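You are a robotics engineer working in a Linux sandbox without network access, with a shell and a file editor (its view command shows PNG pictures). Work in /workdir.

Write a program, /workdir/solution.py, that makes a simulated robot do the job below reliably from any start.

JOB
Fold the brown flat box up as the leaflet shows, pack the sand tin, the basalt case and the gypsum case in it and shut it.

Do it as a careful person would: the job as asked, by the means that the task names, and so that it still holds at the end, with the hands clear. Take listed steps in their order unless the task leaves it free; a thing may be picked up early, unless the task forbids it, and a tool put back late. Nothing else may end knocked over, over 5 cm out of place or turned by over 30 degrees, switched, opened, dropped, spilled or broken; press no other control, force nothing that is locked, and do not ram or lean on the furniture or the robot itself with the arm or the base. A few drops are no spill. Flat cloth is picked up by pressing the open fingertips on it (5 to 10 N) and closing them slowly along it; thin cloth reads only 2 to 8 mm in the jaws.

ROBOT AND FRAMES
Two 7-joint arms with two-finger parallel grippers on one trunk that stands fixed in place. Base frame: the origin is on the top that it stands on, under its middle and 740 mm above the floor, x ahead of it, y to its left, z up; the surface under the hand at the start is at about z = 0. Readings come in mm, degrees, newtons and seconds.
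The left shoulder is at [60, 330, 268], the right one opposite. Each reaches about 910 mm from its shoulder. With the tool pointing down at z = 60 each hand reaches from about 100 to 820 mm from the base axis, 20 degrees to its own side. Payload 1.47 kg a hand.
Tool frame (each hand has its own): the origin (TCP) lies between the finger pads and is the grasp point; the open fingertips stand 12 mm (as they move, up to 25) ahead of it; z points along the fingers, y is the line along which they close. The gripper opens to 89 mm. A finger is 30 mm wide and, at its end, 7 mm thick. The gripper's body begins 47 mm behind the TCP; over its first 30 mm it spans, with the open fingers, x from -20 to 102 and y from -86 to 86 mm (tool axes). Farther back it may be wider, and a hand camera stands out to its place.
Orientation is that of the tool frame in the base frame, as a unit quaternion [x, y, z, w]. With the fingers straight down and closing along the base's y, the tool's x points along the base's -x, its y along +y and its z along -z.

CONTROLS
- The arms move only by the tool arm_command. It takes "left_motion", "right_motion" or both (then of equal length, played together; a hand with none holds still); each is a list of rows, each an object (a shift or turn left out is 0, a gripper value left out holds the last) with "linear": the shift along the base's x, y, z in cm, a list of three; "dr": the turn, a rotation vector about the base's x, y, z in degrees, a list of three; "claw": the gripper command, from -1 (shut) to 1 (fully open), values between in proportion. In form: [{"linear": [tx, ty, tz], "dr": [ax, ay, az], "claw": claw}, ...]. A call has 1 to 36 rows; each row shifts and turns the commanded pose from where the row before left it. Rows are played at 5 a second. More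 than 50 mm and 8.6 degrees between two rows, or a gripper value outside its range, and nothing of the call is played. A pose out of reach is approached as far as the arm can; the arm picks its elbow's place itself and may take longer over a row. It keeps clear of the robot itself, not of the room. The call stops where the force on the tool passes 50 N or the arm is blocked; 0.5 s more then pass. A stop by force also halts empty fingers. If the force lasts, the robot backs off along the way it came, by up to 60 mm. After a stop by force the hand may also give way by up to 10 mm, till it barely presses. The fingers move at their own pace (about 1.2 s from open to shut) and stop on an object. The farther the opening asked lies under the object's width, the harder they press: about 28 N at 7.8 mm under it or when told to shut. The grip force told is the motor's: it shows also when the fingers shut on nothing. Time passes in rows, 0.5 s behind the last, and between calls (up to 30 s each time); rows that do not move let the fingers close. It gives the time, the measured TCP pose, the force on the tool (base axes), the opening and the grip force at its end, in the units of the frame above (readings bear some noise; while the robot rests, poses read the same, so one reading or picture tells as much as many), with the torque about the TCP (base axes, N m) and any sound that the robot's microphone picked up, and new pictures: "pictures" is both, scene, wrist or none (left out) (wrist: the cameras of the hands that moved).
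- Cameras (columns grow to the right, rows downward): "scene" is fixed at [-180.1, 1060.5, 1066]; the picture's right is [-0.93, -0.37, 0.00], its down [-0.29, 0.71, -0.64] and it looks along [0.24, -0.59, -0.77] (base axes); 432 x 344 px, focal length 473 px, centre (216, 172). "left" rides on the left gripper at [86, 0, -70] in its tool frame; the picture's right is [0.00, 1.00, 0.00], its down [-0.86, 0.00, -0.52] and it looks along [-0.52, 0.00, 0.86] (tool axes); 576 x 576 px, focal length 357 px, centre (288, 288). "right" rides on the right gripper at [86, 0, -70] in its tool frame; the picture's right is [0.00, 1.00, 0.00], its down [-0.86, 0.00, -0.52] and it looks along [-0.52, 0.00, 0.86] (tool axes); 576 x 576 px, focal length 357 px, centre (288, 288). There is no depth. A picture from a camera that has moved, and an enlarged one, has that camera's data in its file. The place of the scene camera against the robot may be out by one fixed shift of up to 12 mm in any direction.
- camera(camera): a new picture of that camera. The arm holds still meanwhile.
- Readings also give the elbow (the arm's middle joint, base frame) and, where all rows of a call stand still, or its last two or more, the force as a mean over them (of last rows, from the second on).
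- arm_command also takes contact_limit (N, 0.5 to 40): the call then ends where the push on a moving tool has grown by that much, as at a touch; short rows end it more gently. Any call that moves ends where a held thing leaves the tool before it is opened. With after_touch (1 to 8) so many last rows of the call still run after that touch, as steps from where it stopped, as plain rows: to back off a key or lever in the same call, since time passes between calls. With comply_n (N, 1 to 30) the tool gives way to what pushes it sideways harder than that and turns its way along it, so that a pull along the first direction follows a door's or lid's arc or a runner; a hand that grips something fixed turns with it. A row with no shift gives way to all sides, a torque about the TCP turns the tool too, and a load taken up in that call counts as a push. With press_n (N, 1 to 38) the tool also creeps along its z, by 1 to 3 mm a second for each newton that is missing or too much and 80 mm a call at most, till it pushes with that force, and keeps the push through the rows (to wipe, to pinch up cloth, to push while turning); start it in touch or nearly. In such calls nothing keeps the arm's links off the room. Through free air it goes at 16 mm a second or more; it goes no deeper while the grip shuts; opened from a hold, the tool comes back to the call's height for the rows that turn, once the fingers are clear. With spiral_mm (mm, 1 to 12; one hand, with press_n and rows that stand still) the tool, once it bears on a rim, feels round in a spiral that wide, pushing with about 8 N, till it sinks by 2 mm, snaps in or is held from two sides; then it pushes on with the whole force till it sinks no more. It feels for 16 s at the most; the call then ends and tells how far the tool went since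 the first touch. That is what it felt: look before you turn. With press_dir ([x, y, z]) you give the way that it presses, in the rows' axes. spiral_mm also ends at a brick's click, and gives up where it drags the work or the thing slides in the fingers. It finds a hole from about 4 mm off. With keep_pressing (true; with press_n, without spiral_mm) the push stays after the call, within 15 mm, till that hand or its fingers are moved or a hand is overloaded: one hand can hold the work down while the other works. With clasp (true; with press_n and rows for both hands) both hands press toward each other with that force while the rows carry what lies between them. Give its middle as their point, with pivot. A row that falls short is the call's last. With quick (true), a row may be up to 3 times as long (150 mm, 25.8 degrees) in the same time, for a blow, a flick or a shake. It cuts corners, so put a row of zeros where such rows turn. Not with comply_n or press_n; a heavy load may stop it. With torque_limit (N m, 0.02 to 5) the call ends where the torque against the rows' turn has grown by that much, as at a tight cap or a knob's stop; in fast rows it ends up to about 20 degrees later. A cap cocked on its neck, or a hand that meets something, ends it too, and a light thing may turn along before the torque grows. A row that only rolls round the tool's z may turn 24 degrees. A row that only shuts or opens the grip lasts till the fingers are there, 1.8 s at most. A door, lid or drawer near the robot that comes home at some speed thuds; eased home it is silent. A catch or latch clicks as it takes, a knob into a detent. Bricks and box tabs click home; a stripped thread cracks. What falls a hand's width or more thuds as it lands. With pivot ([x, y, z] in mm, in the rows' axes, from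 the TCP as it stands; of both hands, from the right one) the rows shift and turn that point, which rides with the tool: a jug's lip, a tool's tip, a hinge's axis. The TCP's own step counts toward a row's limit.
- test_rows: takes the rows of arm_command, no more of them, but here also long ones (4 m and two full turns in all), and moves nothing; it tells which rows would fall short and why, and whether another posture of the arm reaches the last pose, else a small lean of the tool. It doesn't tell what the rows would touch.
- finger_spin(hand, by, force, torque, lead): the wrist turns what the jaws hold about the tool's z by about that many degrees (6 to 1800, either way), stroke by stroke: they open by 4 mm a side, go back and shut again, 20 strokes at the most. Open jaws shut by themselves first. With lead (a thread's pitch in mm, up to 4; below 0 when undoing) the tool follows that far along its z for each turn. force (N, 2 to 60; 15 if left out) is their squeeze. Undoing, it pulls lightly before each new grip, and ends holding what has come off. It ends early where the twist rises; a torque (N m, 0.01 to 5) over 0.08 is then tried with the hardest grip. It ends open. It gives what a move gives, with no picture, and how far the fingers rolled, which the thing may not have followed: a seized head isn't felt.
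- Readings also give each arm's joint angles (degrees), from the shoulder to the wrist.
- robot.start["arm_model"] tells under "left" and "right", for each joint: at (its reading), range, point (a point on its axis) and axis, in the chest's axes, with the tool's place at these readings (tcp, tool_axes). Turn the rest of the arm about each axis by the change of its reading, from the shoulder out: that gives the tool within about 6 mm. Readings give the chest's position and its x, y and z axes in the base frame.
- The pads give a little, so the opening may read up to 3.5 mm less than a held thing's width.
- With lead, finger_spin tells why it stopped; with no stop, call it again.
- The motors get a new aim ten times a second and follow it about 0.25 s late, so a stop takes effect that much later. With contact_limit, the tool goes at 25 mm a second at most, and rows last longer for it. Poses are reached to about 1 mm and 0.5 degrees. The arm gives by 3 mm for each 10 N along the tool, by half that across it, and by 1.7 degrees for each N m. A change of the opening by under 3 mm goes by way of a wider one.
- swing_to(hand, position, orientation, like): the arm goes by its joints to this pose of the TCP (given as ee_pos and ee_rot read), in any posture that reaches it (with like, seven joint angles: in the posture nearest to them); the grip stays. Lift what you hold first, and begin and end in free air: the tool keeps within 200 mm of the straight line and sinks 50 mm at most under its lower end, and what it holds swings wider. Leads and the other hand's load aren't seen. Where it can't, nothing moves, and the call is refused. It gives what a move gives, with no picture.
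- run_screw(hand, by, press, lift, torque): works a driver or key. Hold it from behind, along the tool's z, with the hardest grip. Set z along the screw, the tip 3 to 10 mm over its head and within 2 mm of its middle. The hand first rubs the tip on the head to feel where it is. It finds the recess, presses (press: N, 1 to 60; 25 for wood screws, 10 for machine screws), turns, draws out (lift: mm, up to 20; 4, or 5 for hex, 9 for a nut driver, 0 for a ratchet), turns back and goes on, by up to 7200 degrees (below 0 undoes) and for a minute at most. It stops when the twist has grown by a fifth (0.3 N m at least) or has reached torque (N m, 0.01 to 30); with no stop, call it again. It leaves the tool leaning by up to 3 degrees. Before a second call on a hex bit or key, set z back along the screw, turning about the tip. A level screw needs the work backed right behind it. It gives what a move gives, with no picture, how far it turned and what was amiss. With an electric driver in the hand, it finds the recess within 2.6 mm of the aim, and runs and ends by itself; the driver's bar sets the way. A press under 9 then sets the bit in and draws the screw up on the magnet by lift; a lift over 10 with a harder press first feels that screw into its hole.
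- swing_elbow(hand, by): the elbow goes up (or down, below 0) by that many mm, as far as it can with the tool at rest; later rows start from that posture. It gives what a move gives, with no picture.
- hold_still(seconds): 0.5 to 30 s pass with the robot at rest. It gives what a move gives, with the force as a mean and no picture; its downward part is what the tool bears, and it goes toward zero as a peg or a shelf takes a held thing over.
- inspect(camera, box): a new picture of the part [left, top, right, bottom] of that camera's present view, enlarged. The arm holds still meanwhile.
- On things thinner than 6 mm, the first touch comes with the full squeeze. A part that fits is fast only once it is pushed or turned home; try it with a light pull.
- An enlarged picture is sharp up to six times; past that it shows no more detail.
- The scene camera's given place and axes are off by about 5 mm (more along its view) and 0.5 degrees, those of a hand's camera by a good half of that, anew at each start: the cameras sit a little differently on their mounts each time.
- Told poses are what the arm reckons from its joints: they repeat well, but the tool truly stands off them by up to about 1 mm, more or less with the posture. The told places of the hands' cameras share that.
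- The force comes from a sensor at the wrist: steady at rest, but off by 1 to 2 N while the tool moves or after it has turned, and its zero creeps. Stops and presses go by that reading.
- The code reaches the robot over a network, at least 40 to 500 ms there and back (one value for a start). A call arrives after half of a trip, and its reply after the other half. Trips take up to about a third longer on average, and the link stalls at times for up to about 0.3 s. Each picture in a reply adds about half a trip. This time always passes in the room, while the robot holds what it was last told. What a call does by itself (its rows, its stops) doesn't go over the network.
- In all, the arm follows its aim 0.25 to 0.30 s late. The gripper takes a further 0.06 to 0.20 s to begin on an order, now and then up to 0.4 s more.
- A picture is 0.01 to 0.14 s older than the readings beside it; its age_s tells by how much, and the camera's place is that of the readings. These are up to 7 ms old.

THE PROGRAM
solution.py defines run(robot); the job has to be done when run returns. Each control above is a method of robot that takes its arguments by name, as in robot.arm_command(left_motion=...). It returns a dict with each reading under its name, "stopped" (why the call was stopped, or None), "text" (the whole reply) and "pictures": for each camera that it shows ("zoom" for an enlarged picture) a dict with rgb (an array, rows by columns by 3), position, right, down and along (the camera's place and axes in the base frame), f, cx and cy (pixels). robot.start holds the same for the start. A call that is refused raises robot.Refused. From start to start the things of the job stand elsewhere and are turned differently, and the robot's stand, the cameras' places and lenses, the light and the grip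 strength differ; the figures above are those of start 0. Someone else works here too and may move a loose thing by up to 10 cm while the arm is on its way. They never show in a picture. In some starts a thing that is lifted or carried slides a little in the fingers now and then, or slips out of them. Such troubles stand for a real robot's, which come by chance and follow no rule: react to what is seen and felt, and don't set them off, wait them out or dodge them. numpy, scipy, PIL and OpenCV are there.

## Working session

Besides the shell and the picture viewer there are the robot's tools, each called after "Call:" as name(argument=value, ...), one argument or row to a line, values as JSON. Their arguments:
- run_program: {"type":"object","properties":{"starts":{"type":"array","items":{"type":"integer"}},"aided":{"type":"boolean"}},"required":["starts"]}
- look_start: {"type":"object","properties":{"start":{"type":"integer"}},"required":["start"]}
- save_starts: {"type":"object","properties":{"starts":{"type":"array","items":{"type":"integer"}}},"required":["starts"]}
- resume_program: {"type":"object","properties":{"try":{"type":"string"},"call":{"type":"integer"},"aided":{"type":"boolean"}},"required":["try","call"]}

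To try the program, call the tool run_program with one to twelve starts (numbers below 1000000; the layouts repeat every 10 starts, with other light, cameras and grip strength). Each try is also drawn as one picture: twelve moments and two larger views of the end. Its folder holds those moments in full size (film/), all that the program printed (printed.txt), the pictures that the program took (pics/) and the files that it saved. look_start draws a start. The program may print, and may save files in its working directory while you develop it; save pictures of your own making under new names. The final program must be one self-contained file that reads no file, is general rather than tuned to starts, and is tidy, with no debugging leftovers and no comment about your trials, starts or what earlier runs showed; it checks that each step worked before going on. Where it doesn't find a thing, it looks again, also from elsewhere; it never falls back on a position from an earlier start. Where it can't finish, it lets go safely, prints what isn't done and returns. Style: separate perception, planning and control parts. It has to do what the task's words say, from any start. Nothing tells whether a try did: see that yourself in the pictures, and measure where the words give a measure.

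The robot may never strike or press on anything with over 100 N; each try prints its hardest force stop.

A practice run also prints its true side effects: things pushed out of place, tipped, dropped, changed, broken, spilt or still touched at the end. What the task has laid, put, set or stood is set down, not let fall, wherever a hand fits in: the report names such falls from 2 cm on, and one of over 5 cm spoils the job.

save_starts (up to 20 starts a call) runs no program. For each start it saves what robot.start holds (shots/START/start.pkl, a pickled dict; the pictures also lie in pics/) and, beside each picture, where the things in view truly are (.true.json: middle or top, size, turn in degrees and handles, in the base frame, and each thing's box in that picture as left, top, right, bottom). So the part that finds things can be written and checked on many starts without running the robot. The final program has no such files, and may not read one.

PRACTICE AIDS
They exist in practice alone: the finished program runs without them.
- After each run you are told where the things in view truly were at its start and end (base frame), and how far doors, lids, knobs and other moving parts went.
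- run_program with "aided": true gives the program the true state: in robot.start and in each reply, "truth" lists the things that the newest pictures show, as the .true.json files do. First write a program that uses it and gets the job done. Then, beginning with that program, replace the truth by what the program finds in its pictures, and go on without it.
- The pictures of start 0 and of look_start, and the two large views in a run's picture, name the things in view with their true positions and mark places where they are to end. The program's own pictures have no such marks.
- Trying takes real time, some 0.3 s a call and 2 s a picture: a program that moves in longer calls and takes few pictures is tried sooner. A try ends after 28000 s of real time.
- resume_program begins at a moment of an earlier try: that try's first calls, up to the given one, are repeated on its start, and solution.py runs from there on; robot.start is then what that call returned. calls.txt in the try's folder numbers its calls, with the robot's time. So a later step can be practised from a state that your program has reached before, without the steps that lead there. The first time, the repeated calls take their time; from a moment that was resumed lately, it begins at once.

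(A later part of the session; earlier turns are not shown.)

Call:
run_program(
  starts=[150,151,152,154,155,157],
  aided=true,
)

```text
start 150: the program ran to its end; ended at 1888 s after 728 calls; force stops 0; side effects: none; picture: runs/059_start150/film.png
truly, at the start (base frame, mm): brown flat box middle [269.0, 303.0, 2.0], turned 173.0 degrees; sand tin middle [100.0, 551.0, 10.0], turned -158.0 degrees; brown flat box inside top [269.0, 301.0, 3.0], turned 173.0 degrees; basalt case middle [303.0, 534.0, 10.0], turned -99.0 degrees; gypsum case middle [-1.0, 476.0, 10.0], turned -138.0 degrees; brown flat box left lid wing middle [344.0, 52.0, 2.0], turned to 0.0 degrees (shut 90.0, open 0.0); box leaflet middle [515.0, 279.0, 133.0], turned -91.0 degrees; brown flat box left back ear middle [368.0, 169.0, 2.0], turned to 0.0 degrees (shut 90.0, open 0.0); brown flat box lid middle [239.0, 68.0, 2.0], turned to 0.0 degrees (shut 90.0, open 0.0); brown flat box left side middle [384.0, 288.0, 2.0], turned to 0.0 degrees (shut 90.0, open 0.0); brown flat box back wall middle [254.0, 183.0, 2.0], turned to -0.0 degrees (shut 90.0, open 0.0); brown flat box lid flap middle [225.0, -42.0, 2.0], turned to 0.0 degrees (shut 90.0, open 0.0); brown flat box right lid wing middle [134.0, 79.0, 2.0], turned to 0.0 degrees (shut 90.0, open 0.0); brown flat box right back ear middle [139.0, 198.0, 2.0], turned to 0.0 degrees (shut 90.0, open 0.0); brown flat box left front ear middle [399.0, 410.0, 2.0], turned to -0.0 degrees (shut 90.0, open 0.0); brown flat box right front ear middle [170.0, 439.0, 2.0], turned to 0.0 degrees (shut 90.0, open 0.0)
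truly, at the end (base frame, mm): brown flat box inside top [277.0, 127.0, 3.0], turned -173.0 degrees; brown flat box wall top middle [266.0, 222.0, 50.0], turned to 81.8 degrees (shut 90.0, open 0.0); brown flat box inner wall middle [267.0, 218.0, 27.0], turned to 97.2 degrees (shut 90.0, open 0.0); brown flat box front wall middle [266.0, 225.0, 26.0], turned to 89.5 degrees (shut 90.0, open 0.0); brown flat box back wall middle [289.0, 33.0, 26.0], turned to 90.5 degrees (shut 90.0, open 0.0); brown flat box lid middle [278.0, 125.0, 46.0], turned to 91.6 degrees (shut 90.0, open 0.0); brown flat box right lid wing middle [190.0, 117.0, 27.0], turned to 87.8 degrees (shut 90.0, open 0.0); brown flat box left lid wing middle [364.0, 138.0, 27.0], turned to 87.9 degrees (shut 90.0, open 0.0); box leaflet middle [515.0, 279.0, 133.0], turned -91.0 degrees; brown flat box right side middle [186.0, 118.0, 26.0], turned to 89.4 degrees (shut 90.0, open 0.0); brown flat box left side middle [368.0, 140.0, 26.0], turned to 90.6 degrees (shut 90.0, open 0.0)
truly, parts that move: brown flat box left lid wing turns from 90 (shut) to 0 (open) degrees: 0 at the start, 0 to 123.4 on the way, 87.9 at the end; brown flat box left back ear turns from 90 (shut) to 0 (open) degrees: 0 at the start, -27.9 to 169.1 on the way, 92.4 at the end; brown flat box lid turns from 90 (shut) to 0 (open) degrees: 0 at the start, -3 to 91.6 on the way, 91.6 at the end; brown flat box left side turns from 90 (shut) to 0 (open) degrees: 0 at the start, 0 to 146.5 on the way, 90.6 at the end; brown flat box back wall turns from 90 (shut) to 0 (open) degrees: -0 at the start, -0.2 to 90.6 on the way, 90.5 at the end; brown flat box lid flap turns from 90 (shut) to 0 (open) degrees: 0 at the start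, 0 to 151.4 on the way, 90.6 at the end; brown flat box right lid wing turns from 90 (shut) to 0 (open) degrees: 0 at the start, 0 to 117.8 on the way, 87.8 at the end; brown flat box right back ear turns from 90 (shut) to 0 (open) degrees: 0 at the start, -34.1 to 169 on the way, 90 at the end

start 151: the program ran to its end; ended at 1986 s after 927 calls; force stops 0; side effects: none; picture: runs/059_start151/film.png
truly, at the start (base frame, mm): brown flat box middle [97.0, 167.0, 2.0], turned 4.0 degrees; sand tin middle [22.0, -116.0, 10.0], turned -17.0 degrees; brown flat box inside top [97.0, 169.0, 3.0], turned 4.0 degrees; basalt case middle [232.0, -152.0, 10.0], turned 60.0 degrees; gypsum case middle [121.0, -150.0, 10.0], turned 87.0 degrees; brown flat box right front ear middle [221.0, 53.0, 2.0], turned to -0.0 degrees (shut 90.0, open 0.0); brown flat box right back ear middle [204.0, 295.0, 2.0], turned to 0.0 degrees (shut 90.0, open 0.0); brown flat box right lid wing middle [185.0, 414.0, 2.0], turned to 0.0 degrees (shut 90.0, open 0.0); brown flat box right side middle [213.0, 176.0, 2.0], turned to 0.0 degrees (shut 90.0, open 0.0); brown flat box inner wall middle [110.0, -7.0, 2.0], turned to 0.0 degrees (shut 90.0, open 0.0); brown flat box wall top middle [108.0, 19.0, 2.0], turned to -0.0 degrees (shut 90.0, open 0.0); brown flat box front wall middle [106.0, 47.0, 2.0], turned to -0.0 degrees (shut 90.0, open 0.0)
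truly, at the end (base frame, mm): brown flat box middle [240.0, -29.0, 2.0], turned 1.0 degrees; sand tin middle [256.0, -71.0, 13.0], turned 44.0 degrees; brown flat box inside top [240.0, -28.0, 3.0], turned 1.0 degrees; basalt case middle [292.0, 6.0, 13.0], turned 180.0 degrees; gypsum case middle [208.0, 5.0, 13.0], turned 2.0 degrees; brown flat box lid flap middle [241.0, -106.0, 98.0], turned to 90.6 degrees (shut 90.0, open 0.0); brown flat box lid middle [240.0, -14.0, 83.0], turned to 73.5 degrees (shut 90.0, open 0.0); brown flat box wall top middle [241.0, -123.0, 50.0], turned to 81.5 degrees (shut 90.0, open 0.0); brown flat box left lid wing middle [152.0, -25.0, 67.0], turned to 87.5 degrees (shut 90.0, open 0.0); brown flat box right lid wing middle [328.0, -23.0, 67.0], turned to 87.5 degrees (shut 90.0, open 0.0); brown flat box inner wall middle [241.0, -119.0, 27.0], turned to 97.6 degrees (shut 90.0, open 0.0); brown flat box front wall middle [241.0, -126.0, 26.0], turned to 89.5 degrees (shut 90.0, open 0.0); brown flat box back wall middle [239.0, 69.0, 26.0], turned to 85.0 degrees (shut 90.0, open 0.0); brown flat box right back ear middle [303.0, 65.0, 26.0], turned to 89.2 degrees (shut 90.0, open 0.0); brown flat box left side middle [148.0, -31.0, 26.0], turned to 89.5 degrees (shut 90.0, open 0.0); brown flat box right side middle [331.0, -28.0, 26.0], turned to 89.6 degrees (shut 90.0, open 0.0)
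truly, parts that move: brown flat box right front ear turns from 90 (shut) to 0 (open) degrees: -0 at the start, -31.9 to 168.4 on the way, 89.6 at the end; brown flat box right back ear turns from 90 (shut) to 0 (open) degrees: 0 at the start, -31.9 to 168.6 on the way, 89.2 at the end; brown flat box right lid wing turns from 90 (shut) to 0 (open) degrees: 0 at the start, -1.9 to 122 on the way, 87.5 at the end; brown flat box right side turns from 90 (shut) to 0 (open) degrees: 0 at the start, 0 to 147.6 on the way, 89.6 at the end; brown flat box inner wall turns from 90 (shut) to 0 (open) degrees: 0 at the start, 0 to 109.7 on the way, 97.6 at the end; brown flat box wall top turns from 90 (shut) to 0 (open) degrees: -0 at the start, -0 to 97 on the way, 81.5 at the end; brown flat box front wall turns from 90 (shut) to 0 (open) degrees: -0 at the start, -0.1 to 90.5 on the way, 89.5 at the end; brown flat box back wall turns from 90 (shut) to 0 (open) degrees: -0 at the start, -0.4 to 90.6 on the way, 85 at the end

start 152: the program ran to its end; ended at 1861 s after 719 calls; force stops 0; side effects: none; picture: runs/059_start152/film.png
truly, at the start (base frame, mm): brown flat box middle [127.0, -156.0, 2.0], turned 176.0 degrees; sand tin middle [253.0, 82.0, 10.0], turned -75.0 degrees; brown flat box inside top [127.0, -158.0, 3.0], turned 176.0 degrees; basalt case middle [144.0, 137.0, 10.0], turned 160.0 degrees; gypsum case middle [148.0, 239.0, 10.0], turned 36.0 degrees; box leaflet middle [420.0, -145.0, 133.0], turned -85.0 degrees; brown flat box left side middle [242.0, -165.0, 2.0], turned to 0.0 degrees (shut 90.0, open 0.0); brown flat box left back ear middle [233.0, -285.0, 2.0], turned to 0.0 degrees (shut 90.0, open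 0.0); brown flat box left front ear middle [251.0, -43.0, 2.0], turned to -0.0 degrees (shut 90.0, open 0.0); brown flat box left lid wing middle [215.0, -403.0, 2.0], turned to 0.0 degrees (shut 90.0, open 0.0); brown flat box inner wall middle [140.0, 18.0, 2.0], turned to 0.0 degrees (shut 90.0, open 0.0); brown flat box back wall middle [118.0, -277.0, 2.0], turned to -0.0 degrees (shut 90.0, open 0.0); brown flat box front wall middle [136.0, -36.0, 2.0], turned to -0.0 degrees (shut 90.0, open 0.0); brown flat box wall top middle [138.0, -9.0, 2.0], turned to -0.0 degrees (shut 90.0, open 0.0)
truly, at the end (base frame, mm): brown flat box middle [156.0, -50.0, 2.0], turned 164.0 degrees; sand tin middle [450.0, 200.0, 10.0], turned 164.0 degrees; brown flat box inside top [156.0, -52.0, 3.0], turned 164.0 degrees; basalt case middle [475.0, 325.0, 10.0], turned 90.0 degrees; gypsum case middle [375.0, -500.0, 10.0], turned 45.0 degrees; brown flat box wall top middle [182.0, 40.0, 50.0], turned to 80.9 degrees (shut 90.0, open 0.0); box leaflet middle [420.0, -145.0, 133.0], turned -85.0 degrees; brown flat box inner wall middle [181.0, 36.0, 27.0], turned to 98.2 degrees (shut 90.0, open 0.0); brown flat box left side middle [245.0, -76.0, 26.0], turned to 88.8 degrees (shut 90.0, open 0.0); brown flat box right side middle [68.0, -25.0, 26.0], turned to 88.8 degrees (shut 90.0, open 0.0); brown flat box front wall middle [183.0, 43.0, 26.0], turned to 89.5 degrees (shut 90.0, open 0.0); brown flat box left back ear middle [193.0, -159.0, 26.0], turned to 88.3 degrees (shut 90.0, open 0.0); brown flat box right back ear middle [68.0, -123.0, 26.0], turned to 87.6 degrees (shut 90.0, open 0.0); brown flat box left lid wing middle [193.0, -310.0, 2.0], turned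 to 0.1 degrees (shut 90.0, open 0.0); brown flat box back wall middle [123.0, -167.0, 2.0], turned to 0.2 degrees (shut 90.0, open 0.0); brown flat box lid middle [92.0, -278.0, 2.0], turned to -0.2 degrees (shut 90.0, open 0.0)
truly, parts that move: brown flat box left side turns from 90 (shut) to 0 (open) degrees: 0 at the start, 0 to 146.7 on the way, 88.8 at the end; brown flat box left back ear turns from 90 (shut) to 0 (open) degrees: 0 at the start, -27.9 to 167.8 on the way, 88.3 at the end; brown flat box left front ear turns from 90 (shut) to 0 (open) degrees: -0 at the start, -27.9 to 169.1 on the way, 89.6 at the end; brown flat box left lid wing turns from 90 (shut) to 0 (open) degrees: 0 at the start, 0 to 0.1 on the way, 0.1 at the end; brown flat box inner wall turns from 90 (shut) to 0 (open) degrees: 0 at the start, 0 to 109 on the way, 98.2 at the end; brown flat box back wall turns from 90 (shut) to 0 (open) degrees: -0 at the start, -0.2 to 0.3 on the way, 0.2 at the end; brown flat box front wall turns from 90 (shut) to 0 (open) degrees: -0 at the start, -0.1 to 90.6 on the way, 89.5 at the end; brown flat box wall top turns from 90 (shut) to 0 (open) degrees: -0 at the start, -0 to 97.5 on the way, 80.9 at the end

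start 154: the program ran to its end; ended at 1915 s after 778 calls; force stops 0; side effects: none; picture: runs/059_start154/film.png
truly, at the start (base frame, mm): brown flat box middle [160.0, -158.0, 2.0], turned -177.0 degrees; sand tin middle [330.0, 105.0, 10.0], turned -166.0 degrees; brown flat box inside top [160.0, -159.0, 3.0], turned -177.0 degrees; basalt case middle [28.0, 143.0, 10.0], turned -15.0 degrees; gypsum case middle [178.0, 167.0, 10.0], turned 160.0 degrees; box leaflet middle [456.0, -292.0, 133.0], turned -92.0 degrees; brown flat box left side middle [275.0, -151.0, 2.0], turned to 0.0 degrees (shut 90.0, open 0.0); brown flat box left front ear middle [268.0, -29.0, 2.0], turned to -0.0 degrees (shut 90.0, open 0.0); brown flat box left back ear middle [282.0, -271.0, 2.0], turned to 0.0 degrees (shut 90.0, open 0.0); brown flat box front wall middle [153.0, -37.0, 2.0], turned to -0.0 degrees (shut 90.0, open 0.0); brown flat box wall top middle [151.0, -10.0, 2.0], turned to -0.0 degrees (shut 90.0, open 0.0); brown flat box inner wall middle [150.0, 17.0, 2.0], turned to 0.0 degrees (shut 90.0, open 0.0); brown flat box back wall middle [167.0, -278.0, 2.0], turned to -0.0 degrees (shut 90.0, open 0.0); brown flat box left lid wing middle [279.0, -391.0, 2.0], turned to 0.0 degrees (shut 90.0, open 0.0)
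truly, at the end (base frame, mm): brown flat box inside top [292.0, 158.0, 3.0], turned -166.0 degrees; brown flat box wall top middle [270.0, 250.0, 50.0], turned to 82.2 degrees (shut 90.0, open 0.0); brown flat box inner wall middle [270.0, 246.0, 27.0], turned to 96.9 degrees (shut 90.0, open 0.0); brown flat box front wall middle [269.0, 253.0, 26.0], turned to 89.5 degrees (shut 90.0, open 0.0); brown flat box back wall middle [314.0, 66.0, 26.0], turned to 90.4 degrees (shut 90.0, open 0.0); brown flat box lid middle [293.0, 155.0, 46.0], turned to 91.6 degrees (shut 90.0, open 0.0); brown flat box right lid wing middle [207.0, 136.0, 27.0], turned to 87.8 degrees (shut 90.0, open 0.0); brown flat box left lid wing middle [377.0, 178.0, 27.0], turned to 87.8 degrees (shut 90.0, open 0.0); brown flat box right side middle [203.0, 138.0, 26.0], turned to 89.8 degrees (shut 90.0, open 0.0); brown flat box left side middle [381.0, 181.0, 26.0], turned to 89.4 degrees (shut 90.0, open 0.0)
truly, parts that move: brown flat box left side turns from 90 (shut) to 0 (open) degrees: 0 at the start, 0 to 146.7 on the way, 89.4 at the end; brown flat box left front ear turns from 90 (shut) to 0 (open) degrees: -0 at the start, -27.9 to 167.7 on the way, 89.6 at the end; brown flat box left back ear turns from 90 (shut) to 0 (open) degrees: 0 at the start, -27.9 to 167.1 on the way, 89.9 at the end; brown flat box front wall turns from 90 (shut) to 0 (open) degrees: -0 at the start, -0.2 to 90.7 on the way, 89.5 at the end; brown flat box wall top turns from 90 (shut) to 0 (open) degrees: -0 at the start, -0 to 97.3 on the way, 82.2 at the end; brown flat box inner wall turns from 90 (shut) to 0 (open) degrees: 0 at the start, 0 to 105.4 on the way, 96.9 at the end; brown flat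 box back wall turns from 90 (shut) to 0 (open) degrees: -0 at the start, -0.2 to 90.5 on the way, 90.4 at the end; brown flat box left lid wing turns from 90 (shut) to 0 (open) degrees: 0 at the start, 0 to 118.9 on the way, 87.8 at the end

start 155: the program ran to its end; ended at 2183 s after 833 calls; force stops 0; side effects: none; picture: runs/059_start155/film.png
truly, at the start (base frame, mm): brown flat box middle [163.0, -128.0, 2.0], turned 172.0 degrees; sand tin middle [197.0, 151.0, 10.0], turned 133.0 degrees; brown flat box inside top [163.0, -130.0, 3.0], turned 172.0 degrees; basalt case middle [345.0, 206.0, 10.0], turned 99.0 degrees; gypsum case middle [327.0, 106.0, 10.0], turned 52.0 degrees; box leaflet middle [403.0, -230.0, 133.0], turned -94.0 degrees; brown flat box left side middle [277.0, -145.0, 2.0], turned to 0.0 degrees (shut 90.0, open 0.0); brown flat box left front ear middle [295.0, -23.0, 2.0], turned to -0.0 degrees (shut 90.0, open 0.0); brown flat box left back ear middle [260.0, -264.0, 2.0], turned to 0.0 degrees (shut 90.0, open 0.0); brown flat box inner wall middle [188.0, 45.0, 2.0], turned to 0.0 degrees (shut 90.0, open 0.0); brown flat box front wall middle [180.0, -9.0, 2.0], turned to -0.0 degrees (shut 90.0, open 0.0); brown flat box wall top middle [184.0, 18.0, 2.0], turned to -0.0 degrees (shut 90.0, open 0.0); brown flat box left lid wing middle [234.0, -380.0, 2.0], turned to 0.0 degrees (shut 90.0, open 0.0); brown flat box back wall middle [146.0, -248.0, 2.0], turned to -0.0 degrees (shut 90.0, open 0.0)
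truly, at the end (base frame, mm): brown flat box inside top [316.0, 232.0, 3.0], turned -164.0 degrees; brown flat box wall top middle [290.0, 323.0, 50.0], turned to 81.1 degrees (shut 90.0, open 0.0); brown flat box inner wall middle [291.0, 320.0, 27.0], turned to 97.9 degrees (shut 90.0, open 0.0); brown flat box front wall middle [289.0, 326.0, 26.0], turned to 89.5 degrees (shut 90.0, open 0.0); brown flat box back wall middle [343.0, 141.0, 26.0], turned to 90.5 degrees (shut 90.0, open 0.0); brown flat box lid middle [317.0, 229.0, 46.0], turned to 91.6 degrees (shut 90.0, open 0.0); brown flat box lid flap middle [292.0, 316.0, 23.0], turned to 90.4 degrees (shut 90.0, open 0.0); brown flat box left lid wing middle [401.0, 256.0, 27.0], turned to 87.8 degrees (shut 90.0, open 0.0); brown flat box right lid wing middle [232.0, 207.0, 27.0], turned to 87.8 degrees (shut 90.0, open 0.0); brown flat box left side middle [404.0, 259.0, 26.0], turned to 89.4 degrees (shut 90.0, open 0.0); brown flat box right side middle [228.0, 208.0, 26.0], turned to 89.4 degrees (shut 90.0, open 0.0)
truly, parts that move: brown flat box left side turns from 90 (shut) to 0 (open) degrees: 0 at the start, 0 to 146.6 on the way, 89.4 at the end; brown flat box left front ear turns from 90 (shut) to 0 (open) degrees: -0 at the start, -27.9 to 168.6 on the way, 89.6 at the end; brown flat box left back ear turns from 90 (shut) to 0 (open) degrees: 0 at the start, -27.9 to 169.5 on the way, 90 at the end; brown flat box inner wall turns from 90 (shut) to 0 (open) degrees: 0 at the start, 0 to 109.7 on the way, 97.9 at the end; brown flat box front wall turns from 90 (shut) to 0 (open) degrees: -0 at the start, -0.1 to 90.6 on the way, 89.5 at the end; brown flat box wall top turns from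 90 (shut) to 0 (open) degrees: -0 at the start, -0 to 97.3 on the way, 81.1 at the end; brown flat box left lid wing turns from 90 (shut) to 0 (open) degrees: 0 at the start, 0 to 115.8 on the way, 87.8 at the end; brown flat box back wall turns from 90 (shut) to 0 (open) degrees: -0 at the start, -0.4 to 90.5 on the way, 90.5 at the end

start 157: the simulator could not run this start; take another
```

```bash
cd /workdir && python3 dev/rep.py 059 | cut -c1-260
```

```text
059_start150: P 
    [145 #68] NOTE swing_to stopped (left hand): the held thing left the tool | 
    [146 #68] Setback: stopped (left hand): the held thing left the tool | P P D D rls rrs flfe flbe 
    [690 #233] Setback: INJ 6+0.0 | flbe C frfe 
    [815 #287] Setback: INJ 3+0.6 | frfe frbe 
    [919 #330] Setback: INJ 6+0.2 | frbe rfwol 
    [1024 #376] Setback: INJ 10+0.6 | C rfwol clickclick rlw rrw rlf rbwl 
    [1430 #537] Setback: INJ 12+0.6 | <BW=0(8)#547> <L=8(-3)#547> rbwl P P P P llwi 
    [1713 #659] Setback: INJ 4+0.6 | 
    [1752 #675] confirm 0.85 | llwi slfi 
    [1822 #698] Setback: INJ 4+0.2 | slfi <L=86(92)#728> 
    [1886 #728] END [] cpu 357 |  
    agree 0.84 err [0.7 1.4 0.3] felt (([-1.8,-0.3]),([0.4,0.6]))
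059_start151: P rrs 
    [222 #105] Setback: INJ 7+0.8 | P P D rrs C rls flbe C flfe frfe frbe 
    [809 #346] Setback: INJ 3+0.7 | frbe rfwol 
    [922 #398] Setback: INJ 15+0.1 | <WT=15(34)#408> <IW=28(13)#408> rfwol clickclick C rlw rrw rlf rbwl 
    [1242 #545] Setback: INJ 6+0.2 | rbwl P P P C llwi 
    [1549 #689] Setback: INJ 4+0.1 | C llwi C llwi slfi 
    [1760 #774] Setback: INJ 1+0.3 | slfi 
    [1802 #802] Setback: the flap has caught on the front wall | slfi 
    [1844 #830] Setback: the flap has caught on the front wall | slfi 
    [1887 #859] Setback: the flap has caught on the front wall | slfi 
    [1930 #888] Setback: the flap has caught on the front wall | 
    [1953 #906] confirm 0.81 | slfi 
    [1972 #917] Setback: the flap has caught on the front wall | 
    [1985 #927] END ['shut the lid with its flap inside'] cpu 241 |  
    agree 0.83 err [1.2 2.  0.4] felt (([-1.2,-1.]),([0.3,0.1]))
059_start152: P 
    [154 #69] NOTE swing_to heard: thud / stopped (left hand): the held thing left the tool | 
    [156 #69] Setback: stopped (left hand): the held thing left the tool | P P 
    [268 #105] Setback: the fingers have no proper hold on the sample | P P D D rls C rrs C 
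    [824 #289] confirm 0.85 | frfe 
    [835 #292] Setback: INJ 3+0.9 | C 
    [913 #328] confirm 0.84 | frfe C C frbe C flfe 
    [1156 #420] Setback: INJ 6+0.7 | flfe flbe C rfwol 
    [1346 #501] Setback: INJ 10+0.7 | <FW=8(0)#511> <WT=0(6)#511> <IW=0(11)#511> rfwol 
    [1423 #534] Setback: the edge of the front wall does not come up | rfwol 
    [1506 #571] Setback: the edge of the front wall does not come up | <FW=8(0)#581> <WT=0(7)#581> <IW=0(11)#581> C rfwol 
    [1617 #619] Setback: the edge of the front wall does not come up | rfwol 
    [1696 #653] Setback: the edge of the front wall does not come up | C rfwol clickclick 
    [1860 #719] END ['raise the left wing', 'raise the right wing', "raise the lid's flap", 'raise the back wall and the lid', 'lower the lid with |  
    agree 0.9 err [0.7 1.8 0.4] felt (([-1.1,-0.3]),([1.9,-0.2]))
059_start154: P 
    [136 #67] Setback: the fingers have no proper hold on the sample | P P D rls P C rrs flfe 
    [699 #277] Setback: INJ 5+0.8 | flfe frfe 
    [807 #320] Setback: INJ 6+0.8 | frfe frbe C flbe rfwol 
    [1071 #426] Setback: INJ 14+0.3 | <WT=16(30)#439> <IW=29(19)#439> rfwol clickclick rlw C rrw rlf rbwl 
    [1450 #581] Setback: INJ 7+0.8 | C rbwl P P P llwi 
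    [1721 #695] Setback: INJ 4+0.5 | C llwi slfi 
    [1849 #748] Setback: INJ 4+0.0 | slfi <L=86(92)#778> 
    [1914 #778] END [] cpu 316 |  
    agree 0.87 err [1.3 1.4 0.4] felt (([-1.2,-1.]),([2.1,0.6]))
059_start155: P P P 
    [269 #107] Setback: the fingers have no proper hold on the sample | P D D rls 
    [551 #195] Setback: INJ 13+0.0 | C rrs C flfe frbe C flbe 
    [918 #330] Setback: INJ 4+0.4 | <LBE=89(31)#340> flbe frfe 
    [1030 #374] Setback: INJ 6+0.1 | frfe rfwol 
    [1168 #429] Setback: INJ 15+0.5 | <WT=21(36)#439> <IW=26(11)#439> rfwol clickclick C rlw C rrw C rlf 
    [1551 #583] Setback: INJ 7+0.4 | rlf rbwl 
    [1682 #630] Setback: INJ 5+0.5 | rbwl <F=92(86)#670> P P P C llwi 
    [2015 #764] Setback: INJ 3+0.1 | llwi slfi 
    [2110 #803] Setback: INJ 4+0.8 | 
    [2136 #819] confirm 0.79 | slfi 
    [2181 #833] END [] cpu 289 |  
    agree 0.89 err [2.1 2.5 0.3] felt (([-1.7,-0.5]),([1.9,0.1]))
```

```bash
cd /workdir && cat src/60_job.py
```

```text
# ======================================================================
# The job
# ======================================================================

# Stops (x, y, z, heading, lean) of the left hand on a look round the table; the right hand mirrors them.
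ROUND = ((290, 150, 400, 180, 0), (290, 250, 400, -165, 0), (280, 430, 400, -135, 0), (330, 400, 420, -80, 0),
         (340, 430, 440, -20, 0), (300, 140, 420, 0, 0), (270, 230, 400, -10, 22), (270, 130, 400, 0, 22))
LOOKS = ((380, 0), (300, 55), (330, -55))   # height and swing of the viewpoints round the box
GOOD_AGREEMENT = 0.75


class Observer:
    """Takes the hand cameras round, and keeps what they have shown of the box and the samples."""

    def __init__(self, rig):
        self.rig, self.room = rig, rig.room
        self.mounts = {hand: np.vstack([TIPS_MIDDLE, np.zeros((2, 3))]) for hand in HANDS}
        self.box, self.samples = None, {}
        self.doubted = None                           # the box's place when a glance last failed to show it
        self.swerves = itertools.cycle((0, 18, 32))   # no two looks round in a row are the same

    def packed(self, name):
        return (name in self.samples and front_locked(self.box.angles)
                and abs(self.box.place.local(self.samples[name].origin)).max() < 76)

    def note_box(self, box):
        """The samples in the box go along with it."""
        for name in filter(self.packed, SAMPLES):
            place, before = self.samples[name], self.box.place
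            self.samples[name] = Place(*box.place.point(before.local(place.origin))[:2],
                                       place.yaw + box.place.yaw - before.yaw)
        self.box = box

    def sample_points(self, without=None):
        return np.concatenate([np.zeros((1, 3))] + [place.point(SAMPLES[name].corners)
                                                    for name, place in self.samples.items() if name != without])

    def clutter(self, without=None):
        return cKDTree(np.concatenate([self.sample_points(without)] + ([self.box.surface()] if self.box else [])))

    def views(self, hands=HANDS):
        poses = {hand: self.rig.pose(hand) for hand in HANDS}
        return [View(self.rig.robot.camera(camera=hand)["pictures"][hand], hand, self.rig.posture(hand)[0],
                     poses[hand].gap, self.room.screens(hand, poses), self.mounts[hand]) for hand in hands]

    def views_from(self, poses):
        self.rig.travel(poses, self.clutter())
        return self.views()

    def look_round(self):
        swerve = next(self.swerves)
        return [view for x, y, z, heading, lean in ROUND for view in self.views_from(
            {hand: Pose(vec(x + swerve, side * (y + 2 * abs(swerve)), z),
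                        leaning(down(side * (heading + swerve)), vec(1, 0), lean), WIDE_OPEN)
             for hand, side in zip(HANDS, (1, -1))})]

    def survey(self):
        """Finds everything on the table, and calibrates the cameras on the fingers and the flat blank."""
        views = self.look_round()
        for hand in HANDS:
            self.mounts[hand][0] = find_fingertips([view for view in views if view.hand == hand])
        for view in views:
            view.remount(self.mounts[view.hand])
        if not self.note_room(views):
            views += self.look_round()
            if not self.note_room(views):
                raise Setback("the leaflet is not seen")
        box = find_box(views, FLAT)
        for height, swing in LOOKS:
            views += self.views_from(viewpoints(self.room, box, height, swing))
        box = fit_box(views, box, mounts=self.mounts)
        if agreement(views, box) < GOOD_AGREEMENT:
            raise Setback("the flat box is not found")
        self.box = box
        self.note_room(views)
        self.note_samples(views)

    def note_room(self, views):
        """Notes the table, the wall and the leaflet; tells whether the leaflet is seen."""
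        leaflet = find_leaflet(views)
        if leaflet:
            self.room.table, wall = find_table(views, leaflet)
            self.room.solids = [wall, leaflet]
        return leaflet is not None

    def note_samples(self, views):
        for name, sample in SAMPLES.items():
            place = find_sample(views, sample, self.room.table, CARD * self.packed(name))
            if place:
                self.samples[name] = place

    def search_samples(self):
        """Looks round for samples that are missing; one that has fallen may lie askew."""
        views = self.look_round()
        self.note_samples(views)
        for name in SAMPLES.keys() - self.samples.keys():
            place = find_sample(views, SAMPLES[name], self.room.table, worst=9)
            if place:
                self.samples[name] = place

    def look(self, outcomes):
        """Finds the box anew, with its creases as expected or else as in one of the outcomes."""
        views = []
        for height, swing in LOOKS:
            views += self.views_from(viewpoints(self.room, self.box, height, swing))
            if self.accept(views, track_box(views, self.box, outcomes)):
                return
        views = self.look_round()
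        if not self.accept(views, track_box(views, find_box(views, self.box.angles), outcomes)):
            raise Setback("the box is not seen clearly")

    def accept(self, views, box):
        """Notes the box and the samples if the views bear the box out; tells whether they do."""
        if agreement(views, box) < GOOD_AGREEMENT:
            return False
        self.note_box(box)
        if not wings_tucked(box.angles):
            self.note_samples(views)
        return True

    def confirm_box(self, hands):
        """A glance from where the hands are; it does not overrule a proper look twice."""
        doubted, self.doubted = self.doubted, None
        if doubted and abs(doubted.array - self.box.place.array).max() < 3:
            return
        if agreement(self.views(hands), self.box, 4) < 0.4:
            self.doubted = self.box.place
            raise Setback("the box is not where it was")

    def confirm_sample(self, name, hand):
        """The sample's place as seen from close by."""
        sample, before = SAMPLES[name], self.samples.pop(name)
        seen = find_sample(self.views([hand]), sample, self.room.table, worst=9)
        if seen is None:
            raise Setback(f"the {name} is not where it was")
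        turned = (seen.yaw - before.yaw + sample.symmetry / 2) % sample.symmetry - sample.symmetry / 2
        self.samples[name] = replace(seen, yaw=before.yaw + turned)
        if norm(seen.origin - before.origin) > 12 or abs(turned) > 10:
            raise Setback(f"the {name} has moved")
        return self.samples[name]


class Job:
    """Looks, does the next thing that is needed, and looks again."""
    MOST_TRIES, MOST_SETBACKS, MOST_ACTIONS = 6, 20, 90

    def __init__(self, robot):
        self.room = Room(robot.start)
        self.rig = Rig(robot, self.room)
        self.seen = Observer(self.rig)
        self.planner = None
        self.outcomes = []                      # what the last step may have left
        self.unsure = None                      # a step that may look done without being so
        self.fallen = set()                     # samples that have not been set down since they slipped
        self.tries = collections.Counter()
        self.grudges = collections.Counter()    # against stances that have been tried

    def work(self):
        setbacks = 0
        for _ in range(self.MOST_ACTIONS):
            try:
                self.observe()
                if not steps_left(self.seen.box.angles) or max(self.tries.values(), default=0) > self.MOST_TRIES:
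                    break
                self.advance()
            except (Setback, self.rig.robot.Refused, ValueError) as setback:
                print("Setback:", setback)
                with contextlib.suppress(Setback, self.rig.robot.Refused):
                    self.rig.let_go()
                setbacks += 1
                if setbacks > self.MOST_SETBACKS:
                    break

    def undone(self):
        if self.seen.box is None:
            return ["find the box, fold it, pack it and shut it"]
        steps = [step.name for step in steps_left(self.seen.box.angles)]
        return steps + [f"pack the {name}" for name in SAMPLES if not self.seen.packed(name)]

    def observe(self):
        if self.planner is None:
            self.seen.survey()
            self.planner = Planner(self.room, self.seen.box.place.yaw)
        else:
            self.seen.look(self.outcomes)
            self.outcomes = []
        if len(self.seen.samples) < len(SAMPLES):
            self.seen.search_samples()

    def advance(self):
        box = self.seen.box
        if wings_tucked(box.angles):   # nothing can be packed or shifted any more
            self.fold(STAGES[-1][0])
            return
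        if self.unsure and is_done(self.unsure, box.angles):
            self.fold(self.unsure)
            return
        try:
            legs = self.planner.itinerary(box, steps_left(box.angles))
        except Setback:
            if box.angles == FLAT:   # the room may have been misjudged, so it is surveyed anew
                self.planner = None
            raise
        loose = [name for name in SAMPLES if not self.seen.packed(name)]
        for name in loose:
            if name not in self.seen.samples:
                self.tries[name] += 2
                raise Setback(f"the {name} is not found")
        ground = self.planner.claimed_ground(legs[:1])
        in_the_way = [name for name in loose if ground.query(self.seen.samples[name].array[:2])[0] < 95]
        if legs[0].step.kind == "tuck_wings" and self.pack(loose or sorted(self.fallen)):
            return
        if in_the_way and self.put_aside(in_the_way, legs):
            return
        if len(legs[0].way) > 1:
            self.shift_box(legs[0])
        elif loose and legs[0].step.kind == "tuck_wings":
            if not self.put_aside(loose, legs):
                raise Setback(f"no hand can take the {loose[0]}")
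        else:
            self.fold(legs[0].step)

    def approach(self, hand, poses):
        """Takes one hand to the first of the poses, and the other out of the way of them all."""
        busy = np.array([self.room.arms[hand].posture(pose) for pose in poses])
        idle = self.room.arms[other(hand)].pose(standing_by(self.room, other(hand), self.rig.posture(other(hand)), busy))
        self.rig.travel({hand: poses[0], other(hand): idle}, self.seen.clutter())
        return idle

    def fold(self, step):
        box = self.seen.box
        casting = self.planner.casting(step, box.place, self.grudges)
        self.grudges[casting.hand, casting.worker] += 6
        self.planner.tried[step].append(box.place)
        self.rig.travel({casting.hand: box.place.pose(casting.worker.poses[0]),
                         other(casting.hand): box.place.pose(casting.helper.poses[0])}, self.seen.clutter())
        self.seen.confirm_box(HANDS)
        self.tries[step] += 1
        self.outcomes = [step.result] + step.outcomes
        self.unsure = step if step.kind in ("fold_ear", "roll_front") and self.tries[step] < 3 else None
        Folding(self.rig, box, step, casting).perform()
        if step.kind != "roll_front" or self.rig.clicks >= TABS:
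            self.unsure = None
        self.seen.note_box(box.bent(step.result))

    def shift_box(self, leg):
        box = self.seen.box
        route, grips = self.planner.route(leg), walls_to_grip(box.angles)
        if len(route) <= 2:   # a place that has to be met so exactly is a poor one
            self.planner.tried[leg.step].append(box.place)
        if grips:
            hand, stance, route = self.planner.escort(route, grips)
        else:
            hand, stance, route = self.planner.escort(route[:LONGEST_DRAG], spots_to_drag(box.place, Place(*route[-1])))
        self.approach(hand, [Place(*place).pose(stance.poses[0]) for place in route])
        self.seen.confirm_box([hand])
        work = Handwork(self.rig, box.place, hand)
        if grips:
            work.carry(stance.poses[1].moved(9 * UP * any(map(self.seen.packed, SAMPLES))), route)
        else:
            work.drag(stance.poses[1], route)
        self.seen.note_box(Box(Place(*route[-1]), box.angles))

    def pack(self, names):
        """Puts one of these samples into the box, or first one that has fallen in there into its own slot."""
        box, places = self.seen.box, self.seen.samples
        slots = {name: free_slots(box, sample, self.seen.sample_points(name)) for name, sample in SAMPLES.items()}
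        if not all(len(slots[name]) for name in names):
            names = [name for name, sample in SAMPLES.items()
                     if norm(box.place.local(places[name].origin) - vec(*sample.slot)) > 10]
        return any(self.move_sample(name, slots[name], True) for name in names)

    def put_aside(self, names, legs):
        claimed = self.planner.claimed_ground(legs)
        return any(self.move_sample(name, self.planner.free_spots(
            claimed, [place for key, place in self.seen.samples.items() if key != name]), False) for name in names)

    def move_sample(self, name, goals, into_box):
        """Takes the sample to the best of the goals; tells whether a hand can."""
        clutter = self.seen.clutter(without=name)
        plan = self.planner.transfer(SAMPLES[name], self.seen.samples[name], goals, into_box, clutter)
        if plan is None:
            return False
        hand, grasp, width, goal = plan
        idle = self.approach(hand, [place.pose(pose) for place in (self.seen.samples[name], goal)
                                    for pose in grasp_stance(grasp.opened(WIDE_OPEN))])
        origin = self.seen.confirm_sample(name, hand)

        def bring_to(place, inside):
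            self.rig.travel({hand: place.pose(grasp.at_height(HOVER).opened(None)), other(hand): idle}, clutter)
            if inside:
                self.seen.confirm_box(HANDS)
            Handwork(self.rig, place, hand).set_down(grasp, width, CARD * inside)
            self.seen.samples[name] = place
            self.fallen.discard(name)

        self.tries[name] += 0.4
        self.fallen.add(name)
        del self.seen.samples[name]
        Handwork(self.rig, origin, hand).pick_up(grasp, width)
        try:
            bring_to(goal, into_box)
        except (Setback, self.rig.robot.Refused):
            if self.rig.laden and self.rig.attempt(hand, self.rig.pose(hand).moved(60 * UP).opened(None)):
                bring_to(origin, False)
            raise
        return True


def run(robot):
    job = Job(robot)
    job.work()
    undone = job.undone()
    print("Not done: " + "; ".join(undone) + "." if undone else "The box is folded, packed and shut.")
```

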